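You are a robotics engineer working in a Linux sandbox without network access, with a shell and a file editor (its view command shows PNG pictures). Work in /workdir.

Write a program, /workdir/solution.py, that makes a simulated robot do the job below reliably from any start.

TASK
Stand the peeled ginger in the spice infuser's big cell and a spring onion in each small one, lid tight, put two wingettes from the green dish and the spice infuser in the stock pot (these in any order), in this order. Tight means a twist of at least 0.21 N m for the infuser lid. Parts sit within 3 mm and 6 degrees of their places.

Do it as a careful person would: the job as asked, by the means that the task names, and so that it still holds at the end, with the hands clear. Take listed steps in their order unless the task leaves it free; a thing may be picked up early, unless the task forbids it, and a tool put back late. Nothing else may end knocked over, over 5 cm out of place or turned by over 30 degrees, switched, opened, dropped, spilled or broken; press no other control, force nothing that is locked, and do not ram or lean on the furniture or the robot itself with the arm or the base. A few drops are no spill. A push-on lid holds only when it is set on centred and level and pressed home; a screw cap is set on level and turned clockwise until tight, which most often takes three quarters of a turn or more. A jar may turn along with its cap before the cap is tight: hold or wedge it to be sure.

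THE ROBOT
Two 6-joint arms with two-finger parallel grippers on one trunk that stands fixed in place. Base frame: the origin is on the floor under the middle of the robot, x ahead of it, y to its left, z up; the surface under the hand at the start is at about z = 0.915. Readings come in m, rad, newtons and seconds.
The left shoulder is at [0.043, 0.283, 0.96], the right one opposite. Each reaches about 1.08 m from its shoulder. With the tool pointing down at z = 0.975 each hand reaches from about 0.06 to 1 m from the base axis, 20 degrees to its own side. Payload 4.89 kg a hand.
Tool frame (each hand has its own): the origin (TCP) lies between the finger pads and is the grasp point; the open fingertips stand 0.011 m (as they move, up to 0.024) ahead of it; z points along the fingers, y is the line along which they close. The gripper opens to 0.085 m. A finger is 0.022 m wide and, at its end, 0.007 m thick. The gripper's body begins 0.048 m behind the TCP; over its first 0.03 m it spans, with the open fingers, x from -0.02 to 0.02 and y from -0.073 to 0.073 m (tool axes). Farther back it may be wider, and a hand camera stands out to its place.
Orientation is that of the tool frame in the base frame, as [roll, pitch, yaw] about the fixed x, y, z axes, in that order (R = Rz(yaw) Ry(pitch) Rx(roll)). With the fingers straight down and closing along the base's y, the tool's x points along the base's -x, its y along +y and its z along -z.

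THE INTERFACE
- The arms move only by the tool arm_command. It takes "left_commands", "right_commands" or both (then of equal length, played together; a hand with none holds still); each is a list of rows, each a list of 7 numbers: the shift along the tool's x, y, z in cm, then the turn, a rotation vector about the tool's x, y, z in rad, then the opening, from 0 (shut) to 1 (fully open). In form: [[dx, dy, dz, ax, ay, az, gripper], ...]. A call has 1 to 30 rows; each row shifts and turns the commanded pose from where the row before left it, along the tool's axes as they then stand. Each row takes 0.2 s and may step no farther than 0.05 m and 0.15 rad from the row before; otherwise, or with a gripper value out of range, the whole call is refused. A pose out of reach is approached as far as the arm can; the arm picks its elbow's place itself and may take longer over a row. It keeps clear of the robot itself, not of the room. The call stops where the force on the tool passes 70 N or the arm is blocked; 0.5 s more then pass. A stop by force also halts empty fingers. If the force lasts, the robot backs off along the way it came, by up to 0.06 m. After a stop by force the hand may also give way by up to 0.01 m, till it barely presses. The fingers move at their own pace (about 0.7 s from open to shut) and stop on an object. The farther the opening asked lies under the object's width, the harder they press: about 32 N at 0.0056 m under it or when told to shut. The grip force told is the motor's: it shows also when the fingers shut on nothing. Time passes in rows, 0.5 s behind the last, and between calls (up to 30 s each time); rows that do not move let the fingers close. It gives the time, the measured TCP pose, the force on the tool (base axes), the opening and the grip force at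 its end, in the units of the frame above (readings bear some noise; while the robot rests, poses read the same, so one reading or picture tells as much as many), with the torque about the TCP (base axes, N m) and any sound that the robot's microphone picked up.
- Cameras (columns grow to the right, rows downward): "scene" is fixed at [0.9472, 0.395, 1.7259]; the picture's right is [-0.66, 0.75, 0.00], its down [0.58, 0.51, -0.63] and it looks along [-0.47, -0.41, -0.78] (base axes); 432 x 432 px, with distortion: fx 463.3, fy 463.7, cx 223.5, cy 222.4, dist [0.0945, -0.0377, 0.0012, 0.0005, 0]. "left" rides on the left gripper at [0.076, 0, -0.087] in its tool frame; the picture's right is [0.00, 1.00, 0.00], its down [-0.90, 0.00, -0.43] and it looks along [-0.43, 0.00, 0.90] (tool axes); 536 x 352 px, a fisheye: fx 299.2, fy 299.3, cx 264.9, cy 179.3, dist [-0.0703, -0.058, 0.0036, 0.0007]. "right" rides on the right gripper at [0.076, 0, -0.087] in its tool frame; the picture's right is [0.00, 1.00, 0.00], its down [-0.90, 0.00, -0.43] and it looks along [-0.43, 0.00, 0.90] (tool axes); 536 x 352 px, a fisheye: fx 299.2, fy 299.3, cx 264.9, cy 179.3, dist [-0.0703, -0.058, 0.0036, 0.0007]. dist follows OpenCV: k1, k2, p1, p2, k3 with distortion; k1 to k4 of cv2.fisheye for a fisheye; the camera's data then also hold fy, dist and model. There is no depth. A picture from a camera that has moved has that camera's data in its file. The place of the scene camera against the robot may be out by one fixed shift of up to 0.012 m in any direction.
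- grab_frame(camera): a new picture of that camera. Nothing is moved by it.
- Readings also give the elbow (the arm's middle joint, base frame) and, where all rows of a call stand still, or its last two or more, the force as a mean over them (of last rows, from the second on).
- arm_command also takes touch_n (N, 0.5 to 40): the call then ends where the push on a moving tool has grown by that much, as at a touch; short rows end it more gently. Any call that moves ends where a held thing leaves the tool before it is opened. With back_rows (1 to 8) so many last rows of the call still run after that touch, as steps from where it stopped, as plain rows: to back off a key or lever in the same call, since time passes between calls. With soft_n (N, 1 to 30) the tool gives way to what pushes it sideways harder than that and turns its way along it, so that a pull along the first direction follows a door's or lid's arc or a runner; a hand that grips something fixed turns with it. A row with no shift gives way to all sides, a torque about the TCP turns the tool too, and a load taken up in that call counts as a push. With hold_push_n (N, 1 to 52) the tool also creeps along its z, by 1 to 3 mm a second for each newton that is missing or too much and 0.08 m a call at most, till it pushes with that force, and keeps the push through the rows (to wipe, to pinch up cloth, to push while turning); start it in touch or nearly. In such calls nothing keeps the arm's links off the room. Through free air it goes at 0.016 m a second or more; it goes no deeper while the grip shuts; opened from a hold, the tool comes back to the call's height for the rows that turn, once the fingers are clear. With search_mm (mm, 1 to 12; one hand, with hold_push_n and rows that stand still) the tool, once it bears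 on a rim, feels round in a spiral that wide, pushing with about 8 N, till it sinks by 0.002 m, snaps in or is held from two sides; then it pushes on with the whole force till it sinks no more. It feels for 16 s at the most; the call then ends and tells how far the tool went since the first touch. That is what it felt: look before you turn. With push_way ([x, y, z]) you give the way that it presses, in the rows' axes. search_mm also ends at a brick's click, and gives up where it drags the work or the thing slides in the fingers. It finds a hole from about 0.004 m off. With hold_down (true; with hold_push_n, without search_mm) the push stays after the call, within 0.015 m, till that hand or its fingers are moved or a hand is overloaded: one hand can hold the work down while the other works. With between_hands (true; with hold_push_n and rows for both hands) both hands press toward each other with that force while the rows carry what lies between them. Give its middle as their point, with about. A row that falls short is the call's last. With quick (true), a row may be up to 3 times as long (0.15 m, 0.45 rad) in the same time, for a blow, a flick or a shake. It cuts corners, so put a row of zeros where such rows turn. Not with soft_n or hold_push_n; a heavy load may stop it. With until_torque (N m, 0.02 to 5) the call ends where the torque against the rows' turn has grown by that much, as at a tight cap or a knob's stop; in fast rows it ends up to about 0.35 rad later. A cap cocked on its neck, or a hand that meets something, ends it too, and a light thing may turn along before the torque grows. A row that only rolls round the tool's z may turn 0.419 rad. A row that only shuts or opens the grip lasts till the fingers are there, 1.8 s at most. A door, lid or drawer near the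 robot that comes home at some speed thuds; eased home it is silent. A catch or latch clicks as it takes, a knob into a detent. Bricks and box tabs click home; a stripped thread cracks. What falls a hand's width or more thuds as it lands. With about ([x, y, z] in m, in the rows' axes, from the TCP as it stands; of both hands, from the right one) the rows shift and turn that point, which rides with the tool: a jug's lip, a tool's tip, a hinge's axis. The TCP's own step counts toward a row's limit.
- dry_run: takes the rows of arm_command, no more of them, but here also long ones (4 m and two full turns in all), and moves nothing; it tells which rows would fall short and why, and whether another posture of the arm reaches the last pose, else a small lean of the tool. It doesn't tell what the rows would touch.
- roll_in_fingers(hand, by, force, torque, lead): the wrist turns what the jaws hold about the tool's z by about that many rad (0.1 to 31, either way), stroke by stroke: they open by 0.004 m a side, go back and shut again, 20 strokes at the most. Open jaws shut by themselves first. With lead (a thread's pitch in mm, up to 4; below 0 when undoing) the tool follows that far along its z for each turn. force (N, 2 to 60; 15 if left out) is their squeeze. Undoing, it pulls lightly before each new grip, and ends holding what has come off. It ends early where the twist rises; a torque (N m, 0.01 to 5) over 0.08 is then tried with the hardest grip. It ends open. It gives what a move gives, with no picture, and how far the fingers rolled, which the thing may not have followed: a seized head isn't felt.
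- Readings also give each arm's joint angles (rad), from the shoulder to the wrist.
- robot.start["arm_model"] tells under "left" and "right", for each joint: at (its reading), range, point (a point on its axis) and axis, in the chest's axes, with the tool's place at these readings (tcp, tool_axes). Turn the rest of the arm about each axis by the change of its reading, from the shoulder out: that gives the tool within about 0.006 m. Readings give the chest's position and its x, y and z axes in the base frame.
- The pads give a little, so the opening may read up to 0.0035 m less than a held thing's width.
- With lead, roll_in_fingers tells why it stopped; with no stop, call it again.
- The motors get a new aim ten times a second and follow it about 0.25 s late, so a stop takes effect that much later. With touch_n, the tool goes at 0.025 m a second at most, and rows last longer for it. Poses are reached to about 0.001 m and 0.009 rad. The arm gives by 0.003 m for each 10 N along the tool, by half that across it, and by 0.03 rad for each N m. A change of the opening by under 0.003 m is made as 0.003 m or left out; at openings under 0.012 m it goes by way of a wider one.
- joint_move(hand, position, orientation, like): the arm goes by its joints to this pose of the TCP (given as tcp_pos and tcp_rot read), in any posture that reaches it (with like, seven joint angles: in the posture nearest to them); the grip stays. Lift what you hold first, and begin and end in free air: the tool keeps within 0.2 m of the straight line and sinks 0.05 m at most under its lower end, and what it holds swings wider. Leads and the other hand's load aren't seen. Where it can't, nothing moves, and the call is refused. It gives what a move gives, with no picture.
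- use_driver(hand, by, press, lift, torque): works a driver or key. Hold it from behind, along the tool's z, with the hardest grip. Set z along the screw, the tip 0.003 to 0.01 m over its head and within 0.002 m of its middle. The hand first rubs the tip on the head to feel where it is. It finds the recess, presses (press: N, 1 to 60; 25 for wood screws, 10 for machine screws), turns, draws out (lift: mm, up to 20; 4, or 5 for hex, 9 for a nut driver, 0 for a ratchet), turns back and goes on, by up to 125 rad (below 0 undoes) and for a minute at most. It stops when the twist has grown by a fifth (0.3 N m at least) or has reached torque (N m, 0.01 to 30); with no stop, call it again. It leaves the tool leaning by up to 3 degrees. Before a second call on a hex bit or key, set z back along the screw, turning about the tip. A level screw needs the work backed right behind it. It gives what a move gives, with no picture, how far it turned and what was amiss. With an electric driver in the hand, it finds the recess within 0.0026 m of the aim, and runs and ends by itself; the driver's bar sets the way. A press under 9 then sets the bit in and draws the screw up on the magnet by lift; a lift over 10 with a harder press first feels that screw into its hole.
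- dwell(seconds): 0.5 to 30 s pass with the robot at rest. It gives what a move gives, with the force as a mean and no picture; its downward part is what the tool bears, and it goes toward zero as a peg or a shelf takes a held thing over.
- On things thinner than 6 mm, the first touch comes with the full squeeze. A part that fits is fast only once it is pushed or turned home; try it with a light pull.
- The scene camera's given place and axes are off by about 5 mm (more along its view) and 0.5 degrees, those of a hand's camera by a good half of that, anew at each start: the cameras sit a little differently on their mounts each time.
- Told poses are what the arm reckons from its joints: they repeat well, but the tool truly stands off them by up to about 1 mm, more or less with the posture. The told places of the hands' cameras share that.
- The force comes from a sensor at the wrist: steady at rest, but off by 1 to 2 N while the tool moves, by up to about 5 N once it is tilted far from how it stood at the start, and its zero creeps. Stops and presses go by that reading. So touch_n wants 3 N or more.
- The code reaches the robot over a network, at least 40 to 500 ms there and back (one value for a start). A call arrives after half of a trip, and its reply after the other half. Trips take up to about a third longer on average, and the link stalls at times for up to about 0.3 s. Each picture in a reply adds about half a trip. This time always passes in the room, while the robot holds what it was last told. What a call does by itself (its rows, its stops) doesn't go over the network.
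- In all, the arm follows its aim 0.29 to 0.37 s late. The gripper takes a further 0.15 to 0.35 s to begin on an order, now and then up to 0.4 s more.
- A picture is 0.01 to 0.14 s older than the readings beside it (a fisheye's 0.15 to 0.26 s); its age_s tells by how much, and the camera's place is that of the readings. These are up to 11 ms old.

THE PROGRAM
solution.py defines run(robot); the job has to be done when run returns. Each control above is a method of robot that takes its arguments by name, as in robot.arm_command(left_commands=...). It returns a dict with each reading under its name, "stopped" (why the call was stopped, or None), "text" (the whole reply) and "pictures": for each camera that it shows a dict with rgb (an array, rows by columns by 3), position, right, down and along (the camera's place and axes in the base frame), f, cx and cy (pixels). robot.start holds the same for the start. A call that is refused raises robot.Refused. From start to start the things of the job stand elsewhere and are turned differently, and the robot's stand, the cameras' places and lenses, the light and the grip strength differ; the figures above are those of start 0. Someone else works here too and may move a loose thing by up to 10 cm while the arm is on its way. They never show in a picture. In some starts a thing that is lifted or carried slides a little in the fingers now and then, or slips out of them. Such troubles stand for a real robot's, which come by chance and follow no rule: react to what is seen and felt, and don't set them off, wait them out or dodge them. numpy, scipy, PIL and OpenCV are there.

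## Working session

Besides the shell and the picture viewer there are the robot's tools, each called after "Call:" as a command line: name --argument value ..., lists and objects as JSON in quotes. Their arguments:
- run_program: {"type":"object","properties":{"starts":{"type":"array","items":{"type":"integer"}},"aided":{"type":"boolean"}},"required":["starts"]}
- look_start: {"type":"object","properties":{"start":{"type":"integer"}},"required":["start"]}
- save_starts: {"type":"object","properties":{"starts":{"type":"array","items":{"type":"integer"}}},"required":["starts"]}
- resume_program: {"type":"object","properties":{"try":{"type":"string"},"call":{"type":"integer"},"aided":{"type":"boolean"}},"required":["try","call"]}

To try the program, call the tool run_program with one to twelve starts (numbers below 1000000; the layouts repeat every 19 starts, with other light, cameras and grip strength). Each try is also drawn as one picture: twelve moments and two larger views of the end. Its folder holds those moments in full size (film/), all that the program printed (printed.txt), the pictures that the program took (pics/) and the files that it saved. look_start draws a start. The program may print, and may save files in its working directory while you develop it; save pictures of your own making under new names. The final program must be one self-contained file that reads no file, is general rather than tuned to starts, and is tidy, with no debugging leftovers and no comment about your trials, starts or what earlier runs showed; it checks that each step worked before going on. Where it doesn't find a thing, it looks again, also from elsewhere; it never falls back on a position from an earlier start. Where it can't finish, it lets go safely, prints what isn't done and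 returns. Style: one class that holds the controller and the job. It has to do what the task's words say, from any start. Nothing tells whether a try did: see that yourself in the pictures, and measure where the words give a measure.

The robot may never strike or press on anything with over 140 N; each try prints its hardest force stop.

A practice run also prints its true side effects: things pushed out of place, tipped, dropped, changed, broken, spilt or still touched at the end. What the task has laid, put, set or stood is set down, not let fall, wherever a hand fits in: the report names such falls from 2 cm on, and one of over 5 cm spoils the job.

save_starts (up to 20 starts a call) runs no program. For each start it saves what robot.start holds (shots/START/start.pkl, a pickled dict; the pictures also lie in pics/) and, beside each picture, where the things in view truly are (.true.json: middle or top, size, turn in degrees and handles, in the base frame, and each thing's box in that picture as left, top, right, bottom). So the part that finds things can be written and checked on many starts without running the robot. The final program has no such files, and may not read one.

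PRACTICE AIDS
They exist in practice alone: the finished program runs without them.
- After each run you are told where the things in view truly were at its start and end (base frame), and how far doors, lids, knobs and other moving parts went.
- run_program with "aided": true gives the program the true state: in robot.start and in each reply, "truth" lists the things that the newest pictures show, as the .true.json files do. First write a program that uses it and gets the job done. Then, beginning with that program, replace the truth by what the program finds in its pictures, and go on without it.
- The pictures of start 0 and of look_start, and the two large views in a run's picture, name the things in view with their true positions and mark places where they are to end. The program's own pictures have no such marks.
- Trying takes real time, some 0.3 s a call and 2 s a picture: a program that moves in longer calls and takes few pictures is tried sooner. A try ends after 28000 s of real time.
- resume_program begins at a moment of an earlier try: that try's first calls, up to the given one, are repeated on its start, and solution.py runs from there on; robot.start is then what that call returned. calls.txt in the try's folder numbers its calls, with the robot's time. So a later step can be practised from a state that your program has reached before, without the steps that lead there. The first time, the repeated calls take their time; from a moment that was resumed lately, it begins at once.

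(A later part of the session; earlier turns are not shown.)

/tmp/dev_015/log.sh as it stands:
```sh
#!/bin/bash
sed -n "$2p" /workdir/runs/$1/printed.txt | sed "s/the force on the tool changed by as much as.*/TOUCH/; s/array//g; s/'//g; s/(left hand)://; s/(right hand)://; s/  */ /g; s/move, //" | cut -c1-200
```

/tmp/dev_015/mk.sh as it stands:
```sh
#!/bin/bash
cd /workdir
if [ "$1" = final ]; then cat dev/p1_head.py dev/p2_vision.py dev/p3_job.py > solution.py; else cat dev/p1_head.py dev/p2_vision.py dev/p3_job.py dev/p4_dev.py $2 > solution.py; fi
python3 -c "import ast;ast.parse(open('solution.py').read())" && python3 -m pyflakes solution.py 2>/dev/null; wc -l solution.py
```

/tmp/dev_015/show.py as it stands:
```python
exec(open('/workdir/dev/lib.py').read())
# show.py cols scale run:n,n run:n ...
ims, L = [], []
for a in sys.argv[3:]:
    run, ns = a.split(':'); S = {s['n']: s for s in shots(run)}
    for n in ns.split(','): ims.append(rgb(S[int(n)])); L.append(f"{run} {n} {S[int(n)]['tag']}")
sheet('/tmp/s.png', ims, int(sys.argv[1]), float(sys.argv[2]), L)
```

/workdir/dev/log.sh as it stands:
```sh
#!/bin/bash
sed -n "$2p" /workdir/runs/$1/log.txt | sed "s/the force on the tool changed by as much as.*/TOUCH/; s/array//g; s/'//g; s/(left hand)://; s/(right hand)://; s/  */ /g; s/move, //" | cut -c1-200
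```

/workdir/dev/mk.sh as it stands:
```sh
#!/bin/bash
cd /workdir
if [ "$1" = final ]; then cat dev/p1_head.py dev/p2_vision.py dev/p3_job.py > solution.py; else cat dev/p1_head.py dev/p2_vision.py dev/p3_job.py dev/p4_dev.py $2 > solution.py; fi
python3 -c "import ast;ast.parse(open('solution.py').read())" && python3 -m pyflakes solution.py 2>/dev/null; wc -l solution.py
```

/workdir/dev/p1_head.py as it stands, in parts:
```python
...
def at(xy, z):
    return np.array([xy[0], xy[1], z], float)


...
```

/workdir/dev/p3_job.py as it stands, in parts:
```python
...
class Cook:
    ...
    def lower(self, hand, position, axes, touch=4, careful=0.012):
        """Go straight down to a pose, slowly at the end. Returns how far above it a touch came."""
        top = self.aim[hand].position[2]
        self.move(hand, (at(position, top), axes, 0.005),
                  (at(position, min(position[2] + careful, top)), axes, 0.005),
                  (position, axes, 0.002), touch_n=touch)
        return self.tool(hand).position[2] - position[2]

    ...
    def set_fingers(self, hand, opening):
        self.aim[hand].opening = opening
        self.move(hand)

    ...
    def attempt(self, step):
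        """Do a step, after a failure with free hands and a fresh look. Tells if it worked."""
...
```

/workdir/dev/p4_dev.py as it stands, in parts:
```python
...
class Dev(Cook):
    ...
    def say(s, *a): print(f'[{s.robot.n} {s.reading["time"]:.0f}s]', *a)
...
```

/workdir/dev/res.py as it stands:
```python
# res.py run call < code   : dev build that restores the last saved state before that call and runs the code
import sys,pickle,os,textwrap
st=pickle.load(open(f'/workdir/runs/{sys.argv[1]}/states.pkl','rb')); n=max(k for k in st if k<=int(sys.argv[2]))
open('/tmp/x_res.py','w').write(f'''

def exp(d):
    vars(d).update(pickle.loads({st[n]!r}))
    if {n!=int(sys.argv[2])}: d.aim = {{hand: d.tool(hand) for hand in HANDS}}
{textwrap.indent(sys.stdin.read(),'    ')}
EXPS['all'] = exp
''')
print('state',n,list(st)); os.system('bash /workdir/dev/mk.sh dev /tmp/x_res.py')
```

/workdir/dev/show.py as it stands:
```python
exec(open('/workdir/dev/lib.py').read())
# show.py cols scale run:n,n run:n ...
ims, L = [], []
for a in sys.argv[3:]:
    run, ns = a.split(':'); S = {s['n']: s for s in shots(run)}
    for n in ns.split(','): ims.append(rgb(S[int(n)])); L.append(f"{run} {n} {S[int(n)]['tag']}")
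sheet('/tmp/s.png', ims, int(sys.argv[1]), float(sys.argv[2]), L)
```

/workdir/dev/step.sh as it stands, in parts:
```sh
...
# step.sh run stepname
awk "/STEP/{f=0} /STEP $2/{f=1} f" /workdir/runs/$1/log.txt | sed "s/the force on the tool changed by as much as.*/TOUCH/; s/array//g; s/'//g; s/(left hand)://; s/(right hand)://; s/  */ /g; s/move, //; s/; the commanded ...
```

Call:
resume_program --try "021_start117" --call 109 --aided true

```text
start 117: the program ran to its end; ended at 235 s after 0 calls; force stops 0; side effects: none; picture: runs/023_start117/film.png
truly, at the start (base frame, m): spice infuser middle [0.683, 0.103, 0.945], turned 92.0 degrees; peeled ginger piece middle [0.571, 0.193, 0.947], turned -4.0 degrees; spring onion piece middle [0.494, 0.2, 0.947], turned -94.0 degrees; spring onion piece middle [0.49, 0.15, 0.947], turned -94.0 degrees; spring onion piece middle [0.554, 0.142, 0.947], turned -94.0 degrees; infuser lid middle [0.536, 0.268, 0.937], turned -94.0 degrees; wingette middle [0.665, 0.262, 0.931], turned -95.0 degrees; wingette middle [0.729, 0.261, 0.931], turned -87.0 degrees; trivet middle [0.62, 0.44, 0.924], turned -90.0 degrees; small white board middle [0.533, 0.216, 0.919], turned -94.0 degrees; green dish middle [0.697, 0.261, 0.921], turned -91.0 degrees; stock pot middle [0.68, -0.167, 1.003], turned -90.0 degrees; chicken wing middle [0.633, -0.204, 0.94]; salt canister lid middle [0.789, 0.127, 1.06], turned -28.0 degrees; red salt canister middle [0.789, 0.127, 0.989], turned -28.0 degrees; ginger root middle [0.82, 0.42, 0.929], turned -70.0 degrees
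truly, at the end (base frame, m): spice infuser middle [0.352, 0.0, 0.945], turned 1.0 degrees; peeled ginger piece middle [0.34, 0.0, 0.943], turned -1.0 degrees; spring onion piece middle [0.359, 0.014, 0.943], turned -36.0 degrees; spring onion piece middle [0.36, -0.014, 0.943], turned -66.0 degrees; spring onion piece middle [0.37, 0.0, 0.943], turned -73.0 degrees; infuser lid middle [0.536, 0.268, 0.937], turned -94.0 degrees; wingette middle [0.665, 0.262, 0.931], turned -95.0 degrees; wingette middle [0.729, 0.261, 0.931], turned -87.0 degrees; small white board middle [0.533, 0.216, 0.919], turned -94.0 degrees; chicken wing middle [0.633, -0.204, 0.94]; stock pot middle [0.68, -0.167, 1.003], turned -90.0 degrees; chicken wing middle [0.578, -0.532, 0.937]; chicken wing middle [0.636, -0.428, 0.938]; foam meat tray middle [0.623, -0.481, 0.938], turned -97.0 degrees; soaked meat pad middle [0.622, -0.483, 0.922], its own corners [[0.566, -0.341, 0.921], [0.529, -0.597, 0.921], [0.669, -0.62, 0.928], [0.708, -0.368, 0.925]], 100% lying open; top pantry drawers pan drawer middle [0.447, -0.38, 0.782], slid to 0.0 (shut 0.0, open 0.475)
truly, parts that move: top pantry drawers pan drawer slides from 0 (shut) to 475 (open) mm: 0 at the start, 0 to 0 on the way, 0 at the end
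y", line 1571, in attempt
    s.states[s.robot.n] = pickle.dumps({k: v for k, v in vars(s).items() if k not in ('robot', 'reading')})
                          ~~~~~~~~~~~~^^^^^^^^^^^^^^^^^^^^^^^^^^^^^^^^^^^^^^^^^^^^^^^^^^^^^^^^^^^^^^^^^^^^^
AttributeError: Can't get local object 'exp.<locals>.bad'
```

```bash
cd /workdir && sed -i "s/if k not in ('robot', 'reading')}/if k not in ('robot', 'reading') and not callable(v)}/" dev/p4_dev.py && bash dev/mk.sh dev /tmp/x_res.py
```

```text
1596 solution.py
```

Call:
resume_program --try "021_start117" --call 109 --aided true

```text
start 117: the program ran to its end; ended at 534 s after 165 calls; force stops 0; side effects: infuser lid is still touched; picture: runs/024_start117/film.png
truly, at the start (base frame, m): spice infuser middle [0.683, 0.103, 0.945], turned 92.0 degrees; peeled ginger piece middle [0.571, 0.193, 0.947], turned -4.0 degrees; spring onion piece middle [0.494, 0.2, 0.947], turned -94.0 degrees; spring onion piece middle [0.49, 0.15, 0.947], turned -94.0 degrees; spring onion piece middle [0.554, 0.142, 0.947], turned -94.0 degrees; infuser lid middle [0.536, 0.268, 0.937], turned -94.0 degrees; wingette middle [0.665, 0.262, 0.931], turned -95.0 degrees; wingette middle [0.729, 0.261, 0.931], turned -87.0 degrees; trivet middle [0.62, 0.44, 0.924], turned -90.0 degrees; small white board middle [0.533, 0.216, 0.919], turned -94.0 degrees; green dish middle [0.697, 0.261, 0.921], turned -91.0 degrees; stock pot middle [0.68, -0.167, 1.003], turned -90.0 degrees; chicken wing middle [0.633, -0.204, 0.94]; salt canister lid middle [0.789, 0.127, 1.06], turned -28.0 degrees; red salt canister middle [0.789, 0.127, 0.989], turned -28.0 degrees; ginger root middle [0.82, 0.42, 0.929], turned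 -70.0 degrees
truly, at the end (base frame, m): spice infuser middle [0.352, 0.0, 0.945], turned 1.0 degrees; peeled ginger piece middle [0.34, 0.0, 0.943], turned 0.0 degrees; spring onion piece middle [0.359, 0.014, 0.943], turned -35.0 degrees; spring onion piece middle [0.36, -0.014, 0.943], turned -66.0 degrees; spring onion piece middle [0.37, 0.0, 0.943], turned -73.0 degrees; infuser lid middle [0.449, 0.016, 0.929], turned -170.0 degrees; wingette middle [0.665, 0.262, 0.931], turned -95.0 degrees; wingette middle [0.729, 0.261, 0.931], turned -87.0 degrees; small white board middle [0.533, 0.216, 0.919], turned -94.0 degrees; chicken wing middle [0.633, -0.204, 0.94]; stock pot middle [0.68, -0.167, 1.003], turned -90.0 degrees; chicken wing middle [0.578, -0.532, 0.937]; green dish middle [0.697, 0.261, 0.921], turned -91.0 degrees; red salt canister middle [0.789, 0.127, 0.989], turned -28.0 degrees; chicken wing middle [0.636, -0.428, 0.938]; foam meat tray middle [0.623, -0.481, 0.938], turned -97.0 degrees
truly, parts that move: top pantry drawers pan drawer slides from 0 (shut) to 475 (open) mm: 0 at the start, 0 to 0 on the way, 0 at the end
Trouble: dropped.
Trouble: the fingers met something on their way to the lid.
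Trouble: the fingers met something on their way to the lid.
Trouble: the fingers met something on their way to the lid.
Trouble: the fingers met something on their way to the lid.
Trouble: the fingers met something on their way to the lid.
Trouble: the fingers met something on their way to the lid.
Trouble: the fingers met something on their way to the lid.
Trouble: the fingers met something on their way to the lid.
Trouble: the fingers met something on their way to the lid.
Trouble: the fingers met something on their way to the lid.
Trouble: the fingers met something on their way to the lid.
losed, -np.pi / 2)
              ~~~~~~~~~~~~~~~~^^^^^^^^^^^^^^^^^^^^
  File "solution.py", line 1326, in view_closed
    self.go('left', at(closed.xy + 0.01 * heading(yaw), closed.top + 0.055), tool_axes(yaw))
                       ^^^^^^^^^
AttributeError: 'NoneType' object has no attribute 'xy'
```

```bash
cd /workdir && bash dev/log.sh 024_start117 1,60 | grep -v "choose plan" | cut -c1-170 | head -44
```

```text
[0 235s] STEP put_lid_on
 GINGER 1 [-12. 0. -2. -2. 0. 0.] [0.352, 0.0, 0.945]
[1 236s] left [go] 1 {} off [-0.2 0.1 -0.1] z 1.0239 F [-0.1, 0.4, 0.4] Mz 0.01 w 0.0853 0.0 
[3 237s] spot infuser (([0.3521, 0.0002]), yaw, 1, tilt, 0.0, {rim: 0.9848, dividers: 0.8867}, err [0.1 0.2] true z 0.945 yaw 1.0 tilt 0)
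 cells [(0.3, -3, 0.83), (0.5, -6, 0.58), (1.2, -1, 0.52), (0.6, 11, 0.62)]
[6 242s] spot lid (([0.5351, 0.2697]), yaw, 0, tilt, 0.0, {score: 0.4468}, err [-0.9 1.7] true z 0.937 yaw -94.0 tilt 0)
[7 247s] left [lower] 20 {touch_n: 4} off [ 0.3 -0.5 0. ] z 0.9623 F [-0.4, 0.4, 0.3] Mz 0.03 w 0.0464 0.1 
[8 250s] left [set_fingers] 1 {} off [ 0.3 -0.3 0.1] z 0.9624 F [-0.2, 0.8, 0.6] Mz 0.03 w 0.022 34.2 
[11 255s] spot infuser (([0.3516, 0.0007]), yaw, 1, tilt, 0.0, {rim: 0.9728, dividers: 0.9113}, err [-0.4 0.7] true z 0.945 yaw 1.0 tilt 0)
[13 260s] left [set_fingers] 1 {} off [ 1. -0. -0.3] z 1.0249 F [-0.2, 0.7, 0.1] Mz 0.01 w 0.0396 0.0 
[13 260s] EXP drop
Trouble: dropped.
[14 261s] left [set_fingers] 1 {} off [ 0.8 -0. -0.2] z 1.0249 F [-0.2, 0.9, 0.2] Mz 0.0 w 0.0554 0.1 
[18 266s] spot lid (([0.455 , 0.0181]), yaw, 0, tilt, 0.0, {score: 0.3825}, err [6. 2.1] true z 0.929 yaw -170.0 tilt 180)
[22 275s] spot infuser (([0.3523, 0.0003]), yaw, 2, tilt, 0.0, {rim: 0.9845, dividers: 0.8837}, err [0.3 0.3] true z 0.945 yaw 1.0 tilt 0)
 cells [(0.3, -3, 0.82), (0.6, 1, 0.56), (1.1, 7, 0.49), (0.6, -7, 0.61)]
[25 279s] spot lid (([0.4614, 0.0157]), yaw, 0, tilt, 0.0, {score: 0.3727}, err [12.4 -0.3] true z 0.929 yaw -170.0 tilt 180)
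[26 283s] left [lower] 18 {touch_n: 4} off [ 0.3 0. 10.4] z 0.9647 F [0.3, 0.9, 1.2] Mz 0.02 w 0.0464 0.0 row 15 TOUCH
Trouble: the fingers met something on their way to the lid.
[27 285s] left [set_fingers] 1 {} off [0.3 0. 0. ] z 0.9647 F [0.6, 0.5, 0.1] Mz 0.02 w 0.0623 0.0 
[32 295s] spot infuser (([0.3522, 0.0006]), yaw, 1, tilt, 0.0, {rim: 0.9832, dividers: 0.9051}, err [0.2 0.6] true z 0.945 yaw 1.0 tilt 0)
 cells [(0.3, -3, 0.83), (0.6, -7, 0.58), (1.1, -6, 0.5), (0.7, -4, 0.62)]
[35 300s] spot lid (([0.4583, 0.0171]), yaw, 0, tilt, 0.0, {score: 0.3629}, err [9.3 1.1] true z 0.929 yaw -170.0 tilt 180)
[36 304s] left [lower] 20 {touch_n: 4} off [ 0.5 0.2 10.3] z 0.9646 F [-0.2, 0.3, 1.8] Mz 0.03 w 0.0464 0.4 row 17 TOUCH
Trouble: the fingers met something on their way to the lid.
[37 306s] left [set_fingers] 1 {} off [0.4 0.3 0. ] z 0.9646 F [-0.1, 0.3, 0.5] Mz 0.02 w 0.0623 0.1 
[45 321s] spot ginger None
[45 321s] spot onion None
[45 321s] spot lid None
[48 326s] spot infuser (([0.3523, 0.0003]), yaw, 2, tilt, 0.0, {rim: 0.9841, dividers: 0.9032}, err [0.3 0.3] true z 0.945 yaw 1.0 tilt 0)
 cells [(0.3, -3, 0.83), (0.6, 9, 0.58), (1.2, 9, 0.5), (0.4, 9, 0.63)]
[51 330s] spot lid (([0.4504, 0.0176]), yaw, 0, tilt, 0.0, {score: 0.3628}, err [1.4 1.6] true z 0.929 yaw -170.0 tilt 180)
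[52 334s] left [lower] 21 {touch_n: 4} off [-0.2 -0.8 10.4] z 0.9647 F [0.0, 0.3, 1.2] Mz 0.02 w 0.0464 0.0 row 18 TOUCH
Trouble: the fingers met something on their way to the lid.
[53 336s] left [set_fingers] 1 {} off [-0.1 -0.5 0. ] z 0.9647 F [0.0, 0.4, 0.3] Mz 0.03 w 0.0623 0.0 
[58 347s] spot infuser (([0.352 , 0.0003]), yaw, 1, tilt, 0.0, {rim: 0.9814, dividers: 0.921}, err [0. 0.3] true z 0.945 yaw 1.0 tilt 0)
 cells [(0.4, -2, 0.83), (0.7, 10, 0.59), (1.2, -10, 0.5), (0.4, -9, 0.63)]
[61 351s] spot lid (([0.4608, 0.0154]), yaw, 0, tilt, 0.0, {score: 0.363}, err [11.8 -0.6] true z 0.929 yaw -170.0 tilt 180)
[62 352s] left [go] 1 {} off [0.3 0.8 0.4] z 0.9964 F [0.0, 0.0, 0.3] Mz 0.0 w 0.0464 0.1 
[64 353s] spot lid (([0.4588, 0.0172]), yaw, 0, tilt, 0.0, {score: 0.3658}, err [9.8 1.2] true z 0.929 yaw -170.0 tilt 180)
[65 358s] left [lower] 20 {touch_n: 4} off [ 0.7 0.4 10.3] z 0.9646 F [0.1, 0.3, 1.7] Mz 0.02 w 0.0464 0.1 row 17 TOUCH
Trouble: the fingers met something on their way to the lid.
[66 359s] left [set_fingers] 1 {} off [0.6 0.3 0. ] z 0.9646 F [0.4, 0.4, 0.6] Mz 0.02 w 0.0623 0.0 
[71 370s] spot infuser (([0.3523, 0.0005]), yaw, 2, tilt, 0.0, {rim: 0.9786, dividers: 0.9237}, err [0.3 0.5] true z 0.945 yaw 1.0 tilt 0)
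```

```bash
cd /workdir && python3 dev/show.py 3 0.7 024_start117:11,18,25 && python3 dev/res.py 021_start117 109 <<'E'
seat=d.seat; drops=[(0.009,0.004),(0.001,0.001)]
def bad(hand,position,axes,depth):
    if not drops: return seat(hand,position,axes,depth)
    d.lower(hand,position+at(drops.pop(0),0.009),axes)
    d.set_fingers(hand,0.04); d.say('EXP drop')
    raise RuntimeError('dropped')
d.seat=bad
if d.attempt(d.put_lid_on): d.attempt(d.tighten)
E
```

```text
1595 solution.py
state 109 [0, 10, 35, 50, 109, 130, 151, 171, 229]
```

View /tmp/s.png

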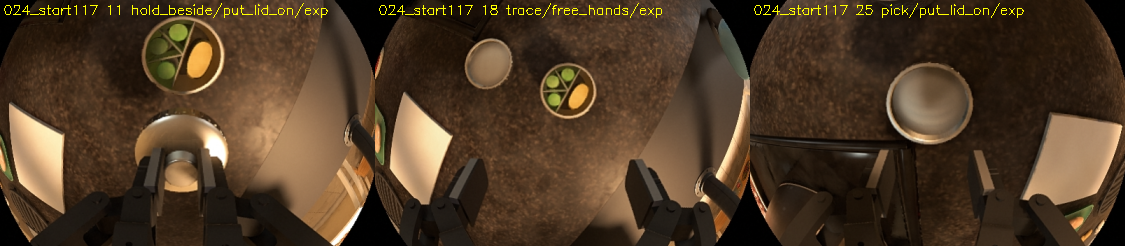

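Call:
resume_program --try "021_start117" --call 109 --aided true

```text
start 117: the program ran to its end; ended at 1363 s after 555 calls; force stops 0; side effects: none; picture: runs/025_start117/film.png
truly, at the start (base frame, m): spice infuser middle [0.683, 0.103, 0.945], turned 92.0 degrees; peeled ginger piece middle [0.571, 0.193, 0.947], turned -4.0 degrees; spring onion piece middle [0.494, 0.2, 0.947], turned -94.0 degrees; spring onion piece middle [0.49, 0.15, 0.947], turned -94.0 degrees; spring onion piece middle [0.554, 0.142, 0.947], turned -94.0 degrees; infuser lid middle [0.536, 0.268, 0.937], turned -94.0 degrees; wingette middle [0.665, 0.262, 0.931], turned -95.0 degrees; wingette middle [0.729, 0.261, 0.931], turned -87.0 degrees; trivet middle [0.62, 0.44, 0.924], turned -90.0 degrees; small white board middle [0.533, 0.216, 0.919], turned -94.0 degrees; green dish middle [0.697, 0.261, 0.921], turned -91.0 degrees; stock pot middle [0.68, -0.167, 1.003], turned -90.0 degrees; chicken wing middle [0.633, -0.204, 0.94]; salt canister lid middle [0.789, 0.127, 1.06], turned -28.0 degrees; red salt canister middle [0.789, 0.127, 0.989], turned -28.0 degrees; ginger root middle [0.82, 0.42, 0.929], turned -70.0 degrees
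truly, at the end (base frame, m): spice infuser middle [0.356, -0.121, 0.945], turned 0.0 degrees; infuser lid middle [0.356, -0.121, 0.983], turned 115.0 degrees; wingette middle [0.665, 0.262, 0.931], turned -95.0 degrees; stock pot top [0.68, -0.167, 0.92], turned -90.0 degrees; wingette middle [0.729, 0.261, 0.931], turned -87.0 degrees; salt canister lid middle [0.789, 0.127, 1.06], turned -28.0 degrees; red salt canister middle [0.789, 0.127, 0.989], turned -28.0 degrees; stock pot middle [0.68, -0.167, 1.003], turned -90.0 degrees; chicken wing middle [0.739, -0.161, 0.936]; chicken wing middle [0.633, -0.204, 0.94]; blue ceramic salt pig middle [0.895, 0.141, 0.996], turned -90.0 degrees; small white board middle [0.533, 0.216, 0.919], turned -94.0 degrees; green dish middle [0.697, 0.261, 0.921], turned -91.0 degrees; chicken wing middle [0.578, -0.532, 0.937]; chicken wing middle [0.636, -0.428, 0.938]; foam meat tray middle [0.623, -0.481, 0.938], turned -97.0 degrees
truly, parts that move: top pantry drawers pan drawer slides from 0 (shut) to 475 (open) mm: 0 at the start, 0 to 0 on the way, 0 at the end
Trouble: dropped.
Trouble: dropped.
Trouble: the infuser is not to be seen.
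Trouble: the infuser is not to be seen.
Trouble: the infuser is not to be seen.
Trouble: the infuser is not to be seen.
Trouble: the infuser is not to be seen.
Trouble: the infuser is not to be seen.
Trouble: the infuser is not to be seen.
Trouble: the infuser is not to be seen.
Trouble: the infuser is not to be seen.
Trouble: the infuser is not to be seen.
```

```bash
cd /workdir && bash dev/log.sh 025_start117 1,110 | grep -v "choose plan\|set_fingers\|cells" | cut -c1-170 | head -56
```

```text
[0 235s] STEP put_lid_on
 GINGER 1 [-12. 0. -2. -2. 0. 0.] [0.352, 0.0, 0.945]
[1 236s] left [go] 1 {} off [-0.2 0.1 -0.1] z 1.0239 F [-0.1, 0.4, 0.4] Mz 0.01 w 0.0853 0.0 
[3 237s] spot infuser (([0.3521, 0.0002]), yaw, 1, tilt, 0.0, {rim: 0.9848, dividers: 0.8871}, err [0.1 0.2] true z 0.945 yaw 1.0 tilt 0)
[6 242s] spot lid (([0.5364, 0.2694]), yaw, 0, tilt, 0.0, {score: 0.451}, err [0.4 1.4] true z 0.937 yaw -94.0 tilt 0)
[7 248s] left [lower] 20 {touch_n: 4} off [-0.1 -0.2 -0.1] z 0.9622 F [-0.3, 0.3, 0.3] Mz 0.03 w 0.0464 0.1 
[11 256s] spot infuser (([0.3516, 0.0003]), yaw, 1, tilt, 0.0, {rim: 0.9771, dividers: 0.9437}, err [-0.4 0.3] true z 0.945 yaw 1.0 tilt 0)
[12 262s] left [lower] 19 {touch_n: 4} off [ 0.1 -0.2 -0.1] z 1.0163 F [-0.7, 0.3, -0.1] Mz 0.02 w 0.022 34.8 
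[13 263s] EXP drop
Trouble: dropped.
[18 269s] spot lid (([0.3583, 0.0034]), yaw, 0, tilt, 0.0, {score: 0.5389}, err [-3.7 -0.6] true z 0.985 yaw 13.0 tilt 17)
[22 279s] spot lid (([0.355 , 0.0035]), yaw, 0, tilt, 0.0, {score: 0.443}, err [-7. -0.5] true z 0.985 yaw 13.0 tilt 17)
[23 284s] left [lower] 20 {touch_n: 4} off [ 0.6 -0. 0. ] z 1.0133 F [-0.1, 0.3, 0.3] Mz 0.02 w 0.0464 0.0 
[24 286s] choose set_down left (([ 0.352 , -0.12 , 0.9548]), (0.0, ([0., 0.])), cost, 1.2, gap, 0.0366) 0.0s
[26 291s] left [lower] 13 {touch_n: 3} off [ 0.1 -0.1 16.2] z 0.965 F [0.2, 0.5, 0.7] Mz 0.02 w 0.0216 35.0 row 6 TOUCH
[31 297s] spot infuser (([0.3524, 0.0019]), yaw, 1, tilt, 0.0, {rim: 0.9853, dividers: 0.911}, err [ 0.4 -0.1] true z 0.945 yaw 0.0 tilt 0)
[34 302s] spot lid (([ 0.3577, -0.1194]), yaw, 0, tilt, 0.0, {score: 0.6571}, err [0.7 0.6] true z 0.929 yaw 6.0 tilt 0)
[35 306s] left [lower] 18 {touch_n: 4} off [0.3 0.2 0.2] z 0.9545 F [0.3, 0.2, 0.2] Mz 0.02 w 0.0461 0.1 
[39 315s] spot infuser (([0.3523, 0.0022]), yaw, 0, tilt, 0.0, {rim: 0.9688, dividers: 0.9467}, err [0.3 0.2] true z 0.945 yaw 0.0 tilt 0)
[40 320s] left [lower] 19 {touch_n: 4} off [-0.7 0.7 -0.3] z 1.0163 F [0.3, 0.3, 0.3] Mz 0.03 w 0.0216 34.8 
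[41 322s] EXP drop
Trouble: dropped.
[46 327s] spot lid (([0.352 , 0.0017]), yaw, 0, tilt, 0.0, {score: 0.5838}, err [0. 0.7] true z 0.983 yaw 114.0 tilt 0)
[50 336s] spot lid (([0.3499, 0.0022]), yaw, 0, tilt, 0.0, {score: 0.5523}, err [-2.1 1.2] true z 0.983 yaw 114.0 tilt 0)
[51 342s] left [lower] 20 {touch_n: 4} off [-0.1 -0.2 -0.2] z 1.0131 F [0.1, 0.5, 0.3] Mz 0.02 w 0.0461 0.1 
[52 343s] choose set_down left (([ 0.352 , -0.12 , 0.9541]), (0.0, ([0., 0.])), cost, 1.2, gap, 0.0381) 0.0s
[53 346s] SHORT left [ 0.3521 -0.1196 1.0062] [ 0.352 -0.12 0.9761]
[54 348s] left [lower] 22 {touch_n: 3} off [ 1.3 -0.8 58.5] z 1.0066 F [0.5, -0.7, 1.9] Mz 0.01 w 0.0216 35.2 row 4 TOUCH
[59 354s] spot infuser None
[62 359s] spot infuser None
[65 363s] spot infuser None
[68 368s] spot infuser None
[71 373s] spot infuser None
[74 379s] spot infuser None
[77 385s] spot infuser None
[80 391s] spot infuser None
[84 404s] spot infuser None
[87 410s] spot infuser None
[90 416s] spot infuser None
[93 422s] spot infuser None
[97 433s] spot infuser None
[100 439s] spot infuser None
[103 446s] spot infuser None
Trouble: the infuser is not to be seen.
[110 460s] spot ginger None
[110 460s] spot onion None
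[110 460s] spot lid None
[113 465s] spot infuser None
[116 468s] spot infuser None
[119 473s] spot infuser None
[122 478s] spot infuser None
[125 483s] spot infuser None
[128 489s] spot infuser None
[131 495s] spot infuser None
[134 500s] spot infuser None
[138 512s] spot infuser None
```

```bash
cd /workdir && cat dev/ginger.py; python3 dev/ginger.py 021 | cut -c1-250 | head -30
```

```text
exec(open('/workdir/dev/lib.py').read())
for d in sorted(sum([glob.glob('runs/%s*'%a) for a in sys.argv[1:]],[])):
    S=shots(os.path.basename(d)); out=[]; last=None
    for s in S:
        I=true(s,'spice infuser'); P=true(s,'peeled ginger piece')
        if I and P and gap(P[0]['centre'],I[0]['centre'])<0.03 and P[0]['centre'][2]-I[0]['centre'][2]<0.02:
            I=I[0]; p=P[0]
            o=np.subtract(p['centre'],I['centre']); o=turned(UP*-np.radians(I.get('yaw',0)))@o*1000; y=wrap(p.get('yaw',0)-I.get('yaw',0),180)
            now=np.r_[o[:2],y/1.5]
            if last is None or np.abs(now-last).max()>1.7:
                out.append(f"{s['n']} {s['tag'].split('/')[-1][:10]}/{s['tag'].split('/')[0][:11]} ({o[0]:.0f},{o[1]:.0f}) y{y:.0f} t{p['tilt']}/{I['tilt']}"); last=now
    print(d[5:],' | '.join(out))
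021_start114 
021_start117 67 fill_infus/view_infuse (-12,0) y-1 t0/0
021_start121 68 fill_infus/view_infuse (-11,-3) y-3 t0/0 | 121 fill_infus/view_infuse (-11,-1) y-4 t0/0 | 129 fill_infus/view_infuse (-11,-1) y0 t0/0
021_start122 67 fill_infus/view_infuse (-13,-1) y-2 t0/0
021_start123 67 fill_infus/view_infuse (-12,-1) y-2 t0/0
021_start124 67 fill_infus/view_infuse (-11,1) y-2 t0/0
021_start125 67 fill_infus/view_infuse (-12,-0) y-2 t0/0
021_start126 67 fill_infus/view_infuse (-13,0) y-2 t0/0 | 165 stow_infus/put_in_pot (-10,7) y-10 t0/0
021_start127 68 fill_infus/view_infuse (-12,0) y-1 t0/0
021_start129 67 fill_infus/view_infuse (-12,1) y-1 t0/0
021_start131 67 fill_infus/view_infuse (-11,2) y-1 t0/0 | 117 fill_infus/view_infuse (-11,0) y2 t0/0
021_start132 67 fill_infus/view_infuse (-12,0) y-2 t0/0
```

```bash
cd /workdir && for r in runs/021_start* runs/018_start*; do echo "$r: $(awk '/STEP put_lid_on/{f=1} f&&/GINGER/{print $2,$3,$4,$5,$6,$7,$8,$9; }' $r/log.txt | tr '\n' ';')"; done; awk '/STEP put_lid_on/{f=1} /STEP stow_wing/{f=0} f' runs/021_start126/log.txt | sed "s/the force on the tool changed by as much as.*/TOUCH/; s/array//g; s/'//g; s/  */ /g" | cut -c1-190
```

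```text
runs/021_start114: 
runs/021_start117: 
runs/021_start121: 
runs/021_start122: 
runs/021_start123: 155 [-12. -0. -2. -1. 2. 2.] [0.568,;157 [-13. -1. -2. -1. 0. 0.] [0.568,;
runs/021_start124: 
runs/021_start125: 
runs/021_start126: 161 [-10. 0. 3. -2. 32. 28.] [0.668,;162 [-10. 7. -2. -10. 0. 0.] [0.852,;
runs/021_start127: 170 [-12. 1. -1. -1. 9. 9.] [0.611,;171 [-12. 1. -1. -1. 1. 1.] [0.761,;
runs/021_start129: 169 [-12. -1. -1. 0. 0. 0.] [0.692,;171 [-12. 1. -1. -1. 0. 0.] [0.713,;
runs/021_start131: 176 [-13. -1. -2. 2. 0. 0.] [0.467,;
runs/021_start132: 
runs/018_start100: 182 [-9. 0. -1. 0. 0. 0.] [0.649,;
runs/018_start101: 
runs/018_start104: 
runs/018_start106: 
runs/018_start107: 
runs/018_start109: 
runs/018_start111: 
runs/018_start96: 
runs/018_start97: 
runs/018_start99: 
[109 233s] STEP put_lid_on
[110 235s] left [move, go] 1 {} off [ 0. -0.2 -0.3] z 1.0237 F [-0.9, 0.1, -0.1] Mz 0.0 w 0.0851 0.1 
[112 236s] spot infuser (([ 0.5616, -0.0009]), yaw, -2, tilt, 0.0, {rim: 0.9847, dividers: 0.8354}, err [-0.4 0.1] true z 0.945 yaw -1.0 tilt 0)
 cells [(0.7, -2, 0.76), (0.6, 11, 0.51), (0.7, 12, 0.52), (0.9, 11, 0.55)]
[112 236s] choose plan_grasp left (([0.7598, 0.227 , 0.9623]), (0.0, ([0., 0.])), cost, 0.02, gap, 0.1724) 0.0s
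[115 241s] spot lid (([0.76 , 0.2276]), yaw, 0, tilt, 0.0, {score: 0.4167}, err [ 0. -0.4] true z 0.937 yaw -90.0 tilt 0)
[115 241s] choose plan_grasp left (([0.76 , 0.2276, 0.9623]), (0.0, ([0., 0.])), cost, 0.0, gap, 0.1725) 0.0s
[116 246s] left [move, lower] 19 {touch_n: 4} off [-0. -0.4 0.4] z 0.9627 F [0.0, 0.1, 0.2] Mz 0.02 w 0.046 0.0 
[117 247s] left [move, set_fingers] 1 {} off [-0. -0.3 0.2] z 0.9626 F [0.1, 0.4, 0.0] Mz 0.02 w 0.022 34.7 
[120 254s] spot infuser (([ 0.5614, -0.0011]), yaw, -1, tilt, 0.0, {rim: 0.9609, dividers: 0.9213}, err [-0.6 -0.1] true z 0.945 yaw -1.0 tilt 0)
[120 254s] seat foot [ 0.0235 -0.0498 39.6001]
[121 261s] left [move, seat] 27 {touch_n: 3} off [0.1 0.2 0.6] z 1.0082 F [-0.3, -0.1, 0.1] Mz 0.01 w 0.022 34.5 row 27 (left hand): TOUCH
[122 266s] left [twist, put_lid_on] 21 {hold_push_n: 10, until_torque: 0.25} off [ 0.4 -0.1 -2.1] z 1.0061 F [0.4, -1.3, 7.8] Mz 0.03 w 0.022 34.8 
[123 266s] left [move, rise] 1 {} off [ 0.3 -0.1 -0.7] z 1.0061 F [-0.5, -0.3, 2.9] Mz 0.0 w 0.022 34.8 
[124 268s] left [move, set_fingers] 1 {} off [ 0.3 -0.2 -2.4] z 1.0042 F [-0.2, 0.4, -0.4] Mz 0.0 w 0.0337 0.0 
[126 274s] left [move, set_fingers] 1 {} off [ 0.2 0.1 -0.7] z 1.0052 F [-0.7, 0.1, 0.1] Mz 0.0 w 0.0216 34.8 
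[127 278s] left [twist, put_lid_on] 18 {hold_push_n: 12, until_torque: 0.25} off [-0.1 -0.4 -2. ] z 1.0038 F [-0.3, -0.9, 12.6] Mz 0.11 w 0.0216 34.8 
[128 279s] left [move, rise] 1 {} off [ 0.1 -0.3 0.3] z 1.0039 F [0.1, 0.1, 4.2] Mz 0.03 w 0.0216 35.3 
[129 281s] left [move, set_fingers] 1 {} off [-0. -0.3 0.2] z 1.0039 F [0.2, -0.2, 0.3] Mz 0.0 w 0.0341 0.0 
[130 282s] STEP tighten
[133 286s] spot closed infuser (([ 0.5622, -0.0017]), yaw, 0, tilt, 0.0, {}, err [ 0.2 -0.7] true z 0.945 yaw -33.0 tilt 0)
[137 300s] right [move, lower] 23 {touch_n: 7} off [0.9 0.9 0.3] z 0.9496 F [0.4, -1.4, 1.0] Mz 0.0 w 0.0851 0.1 
[138 302s] right [move, set_fingers] 1 {} off [0.8 0.8 0.2] z 0.9496 F [0.5, -1.4, 0.7] Mz 0.0 w 0.0532 34.2 
[141 306s] spot closed infuser (([ 0.5648, -0.0014]), yaw, 0, tilt, 0.0, {}, err [-0.2 -1.4] true z 0.945 yaw -34.0 tilt 0)
[142 311s] left [move, lower] 22 {touch_n: 6} off [ 0.7 0.6 -1.4] z 0.9841 F [-0.4, 0.1, 0.5] Mz 0.03 w 0.0851 0.0 
[143 314s] left [move, set_fingers] 1 {} off [-0. 0.3 1.1] z 0.9863 F [-1.2, 0.2, 6.6] Mz 0.0 w 0.0605 34.4 
[144 317s] left [twist, twist_home] 18 {until_torque: 0.33} off [-0. 0.1 0.9] z 0.9863 F [-0.5, 0.6, 0.9] Mz -0.12 w 0.0605 35.2 row 8 (left hand): the torque grew by the amount asked; the c
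The lid bears a twist of 0.35 N m.
[146 320s] left [move, set_fingers] 1 {} off [-0.1 -0.2 0. ] z 0.9863 F [-0.1, 0.2, 0.1] Mz 0.01 w 0.0803 0.1 
[148 324s] right [move, set_fingers] 1 {} off [0.7 0.3 0.4] z 0.9498 F [0.6, -1.1, 0.8] Mz 0.03 w 0.0851 0.1 
[151 332s] STEP stow_infuser
[154 336s] choose stow_infuser right (([ 0.9257, -0.1557, 1.0117]), (-2.3561944901923457, ([0.2121, 0.2121])), cost, 10.11, gap, 0.0036) 0.0s
[154 336s] choose plan_grasp right (([ 0.558 , -0.0032, 1.0067]), (-2.879793265790644, ([0.2898, 0.0776])), cost, 1.84, gap, 0.1903) 0.0s
[158 352s] spot closed infuser (([ 0.5637, -0.001 ]), yaw, 0, tilt, 0.0, {}, err [-1.3 -1. ] true z 0.945 yaw -34.0 tilt 0)
[158 352s] choose plan_grasp right (([ 0.557 , -0.0028, 1.0067]), (-2.879793265790644, ([0.2898, 0.0776])), cost, 1.8, gap, 0.1914) 0.0s
[159 357s] right [move, lower] 21 {touch_n: 4} off [1.2 0.1 0.3] z 1.007 F [0.5, -0.7, -0.2] Mz 0.05 w 0.0464 0.1 
[160 359s] right [move, set_fingers] 1 {} off [ 0.9 -0. 0.3] z 1.007 F [0.8, -0.7, -0.4] Mz 0.06 w 0.0216 34.9 
[160 359s] choose put_in_pot right (([ 0.9257, -0.1557, 1.012 ]), (-2.356194490192345, ([0.2121, 0.2121])), cost, 10.24, gap, 0.0038) 0.0s
 GINGER 161 [-10. 0. 3. -2. 32. 28.] [0.668, -0.04, 1.162]
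 GINGER 162 [-10. 7. -2. -10. 0. 0.] [0.852, -0.171, 1.157]
[166 382s] right [move, lower_into_pot] 30 {touch_n: 6} off [0.7 0.4 1.6] z 1.0736 F [0.4, -0.5, -1.8] Mz 0.03 w 0.0216 34.5 
[168 391s] right [move, lower] 36 {touch_n: 4} off [ 0.1 -0.1 6.3] z 1.0133 F [0.7, -0.8, 0.1] Mz 0.03 w 0.0216 34.7 row 6 (right hand): TOUCH
[169 392s] right [move, set_fingers] 1 {} off [ 0.1 -0.1 -0.1] z 1.0132 F [0.6, -1.0, -0.2] Mz 0.04 w 0.0332 0.0 
```

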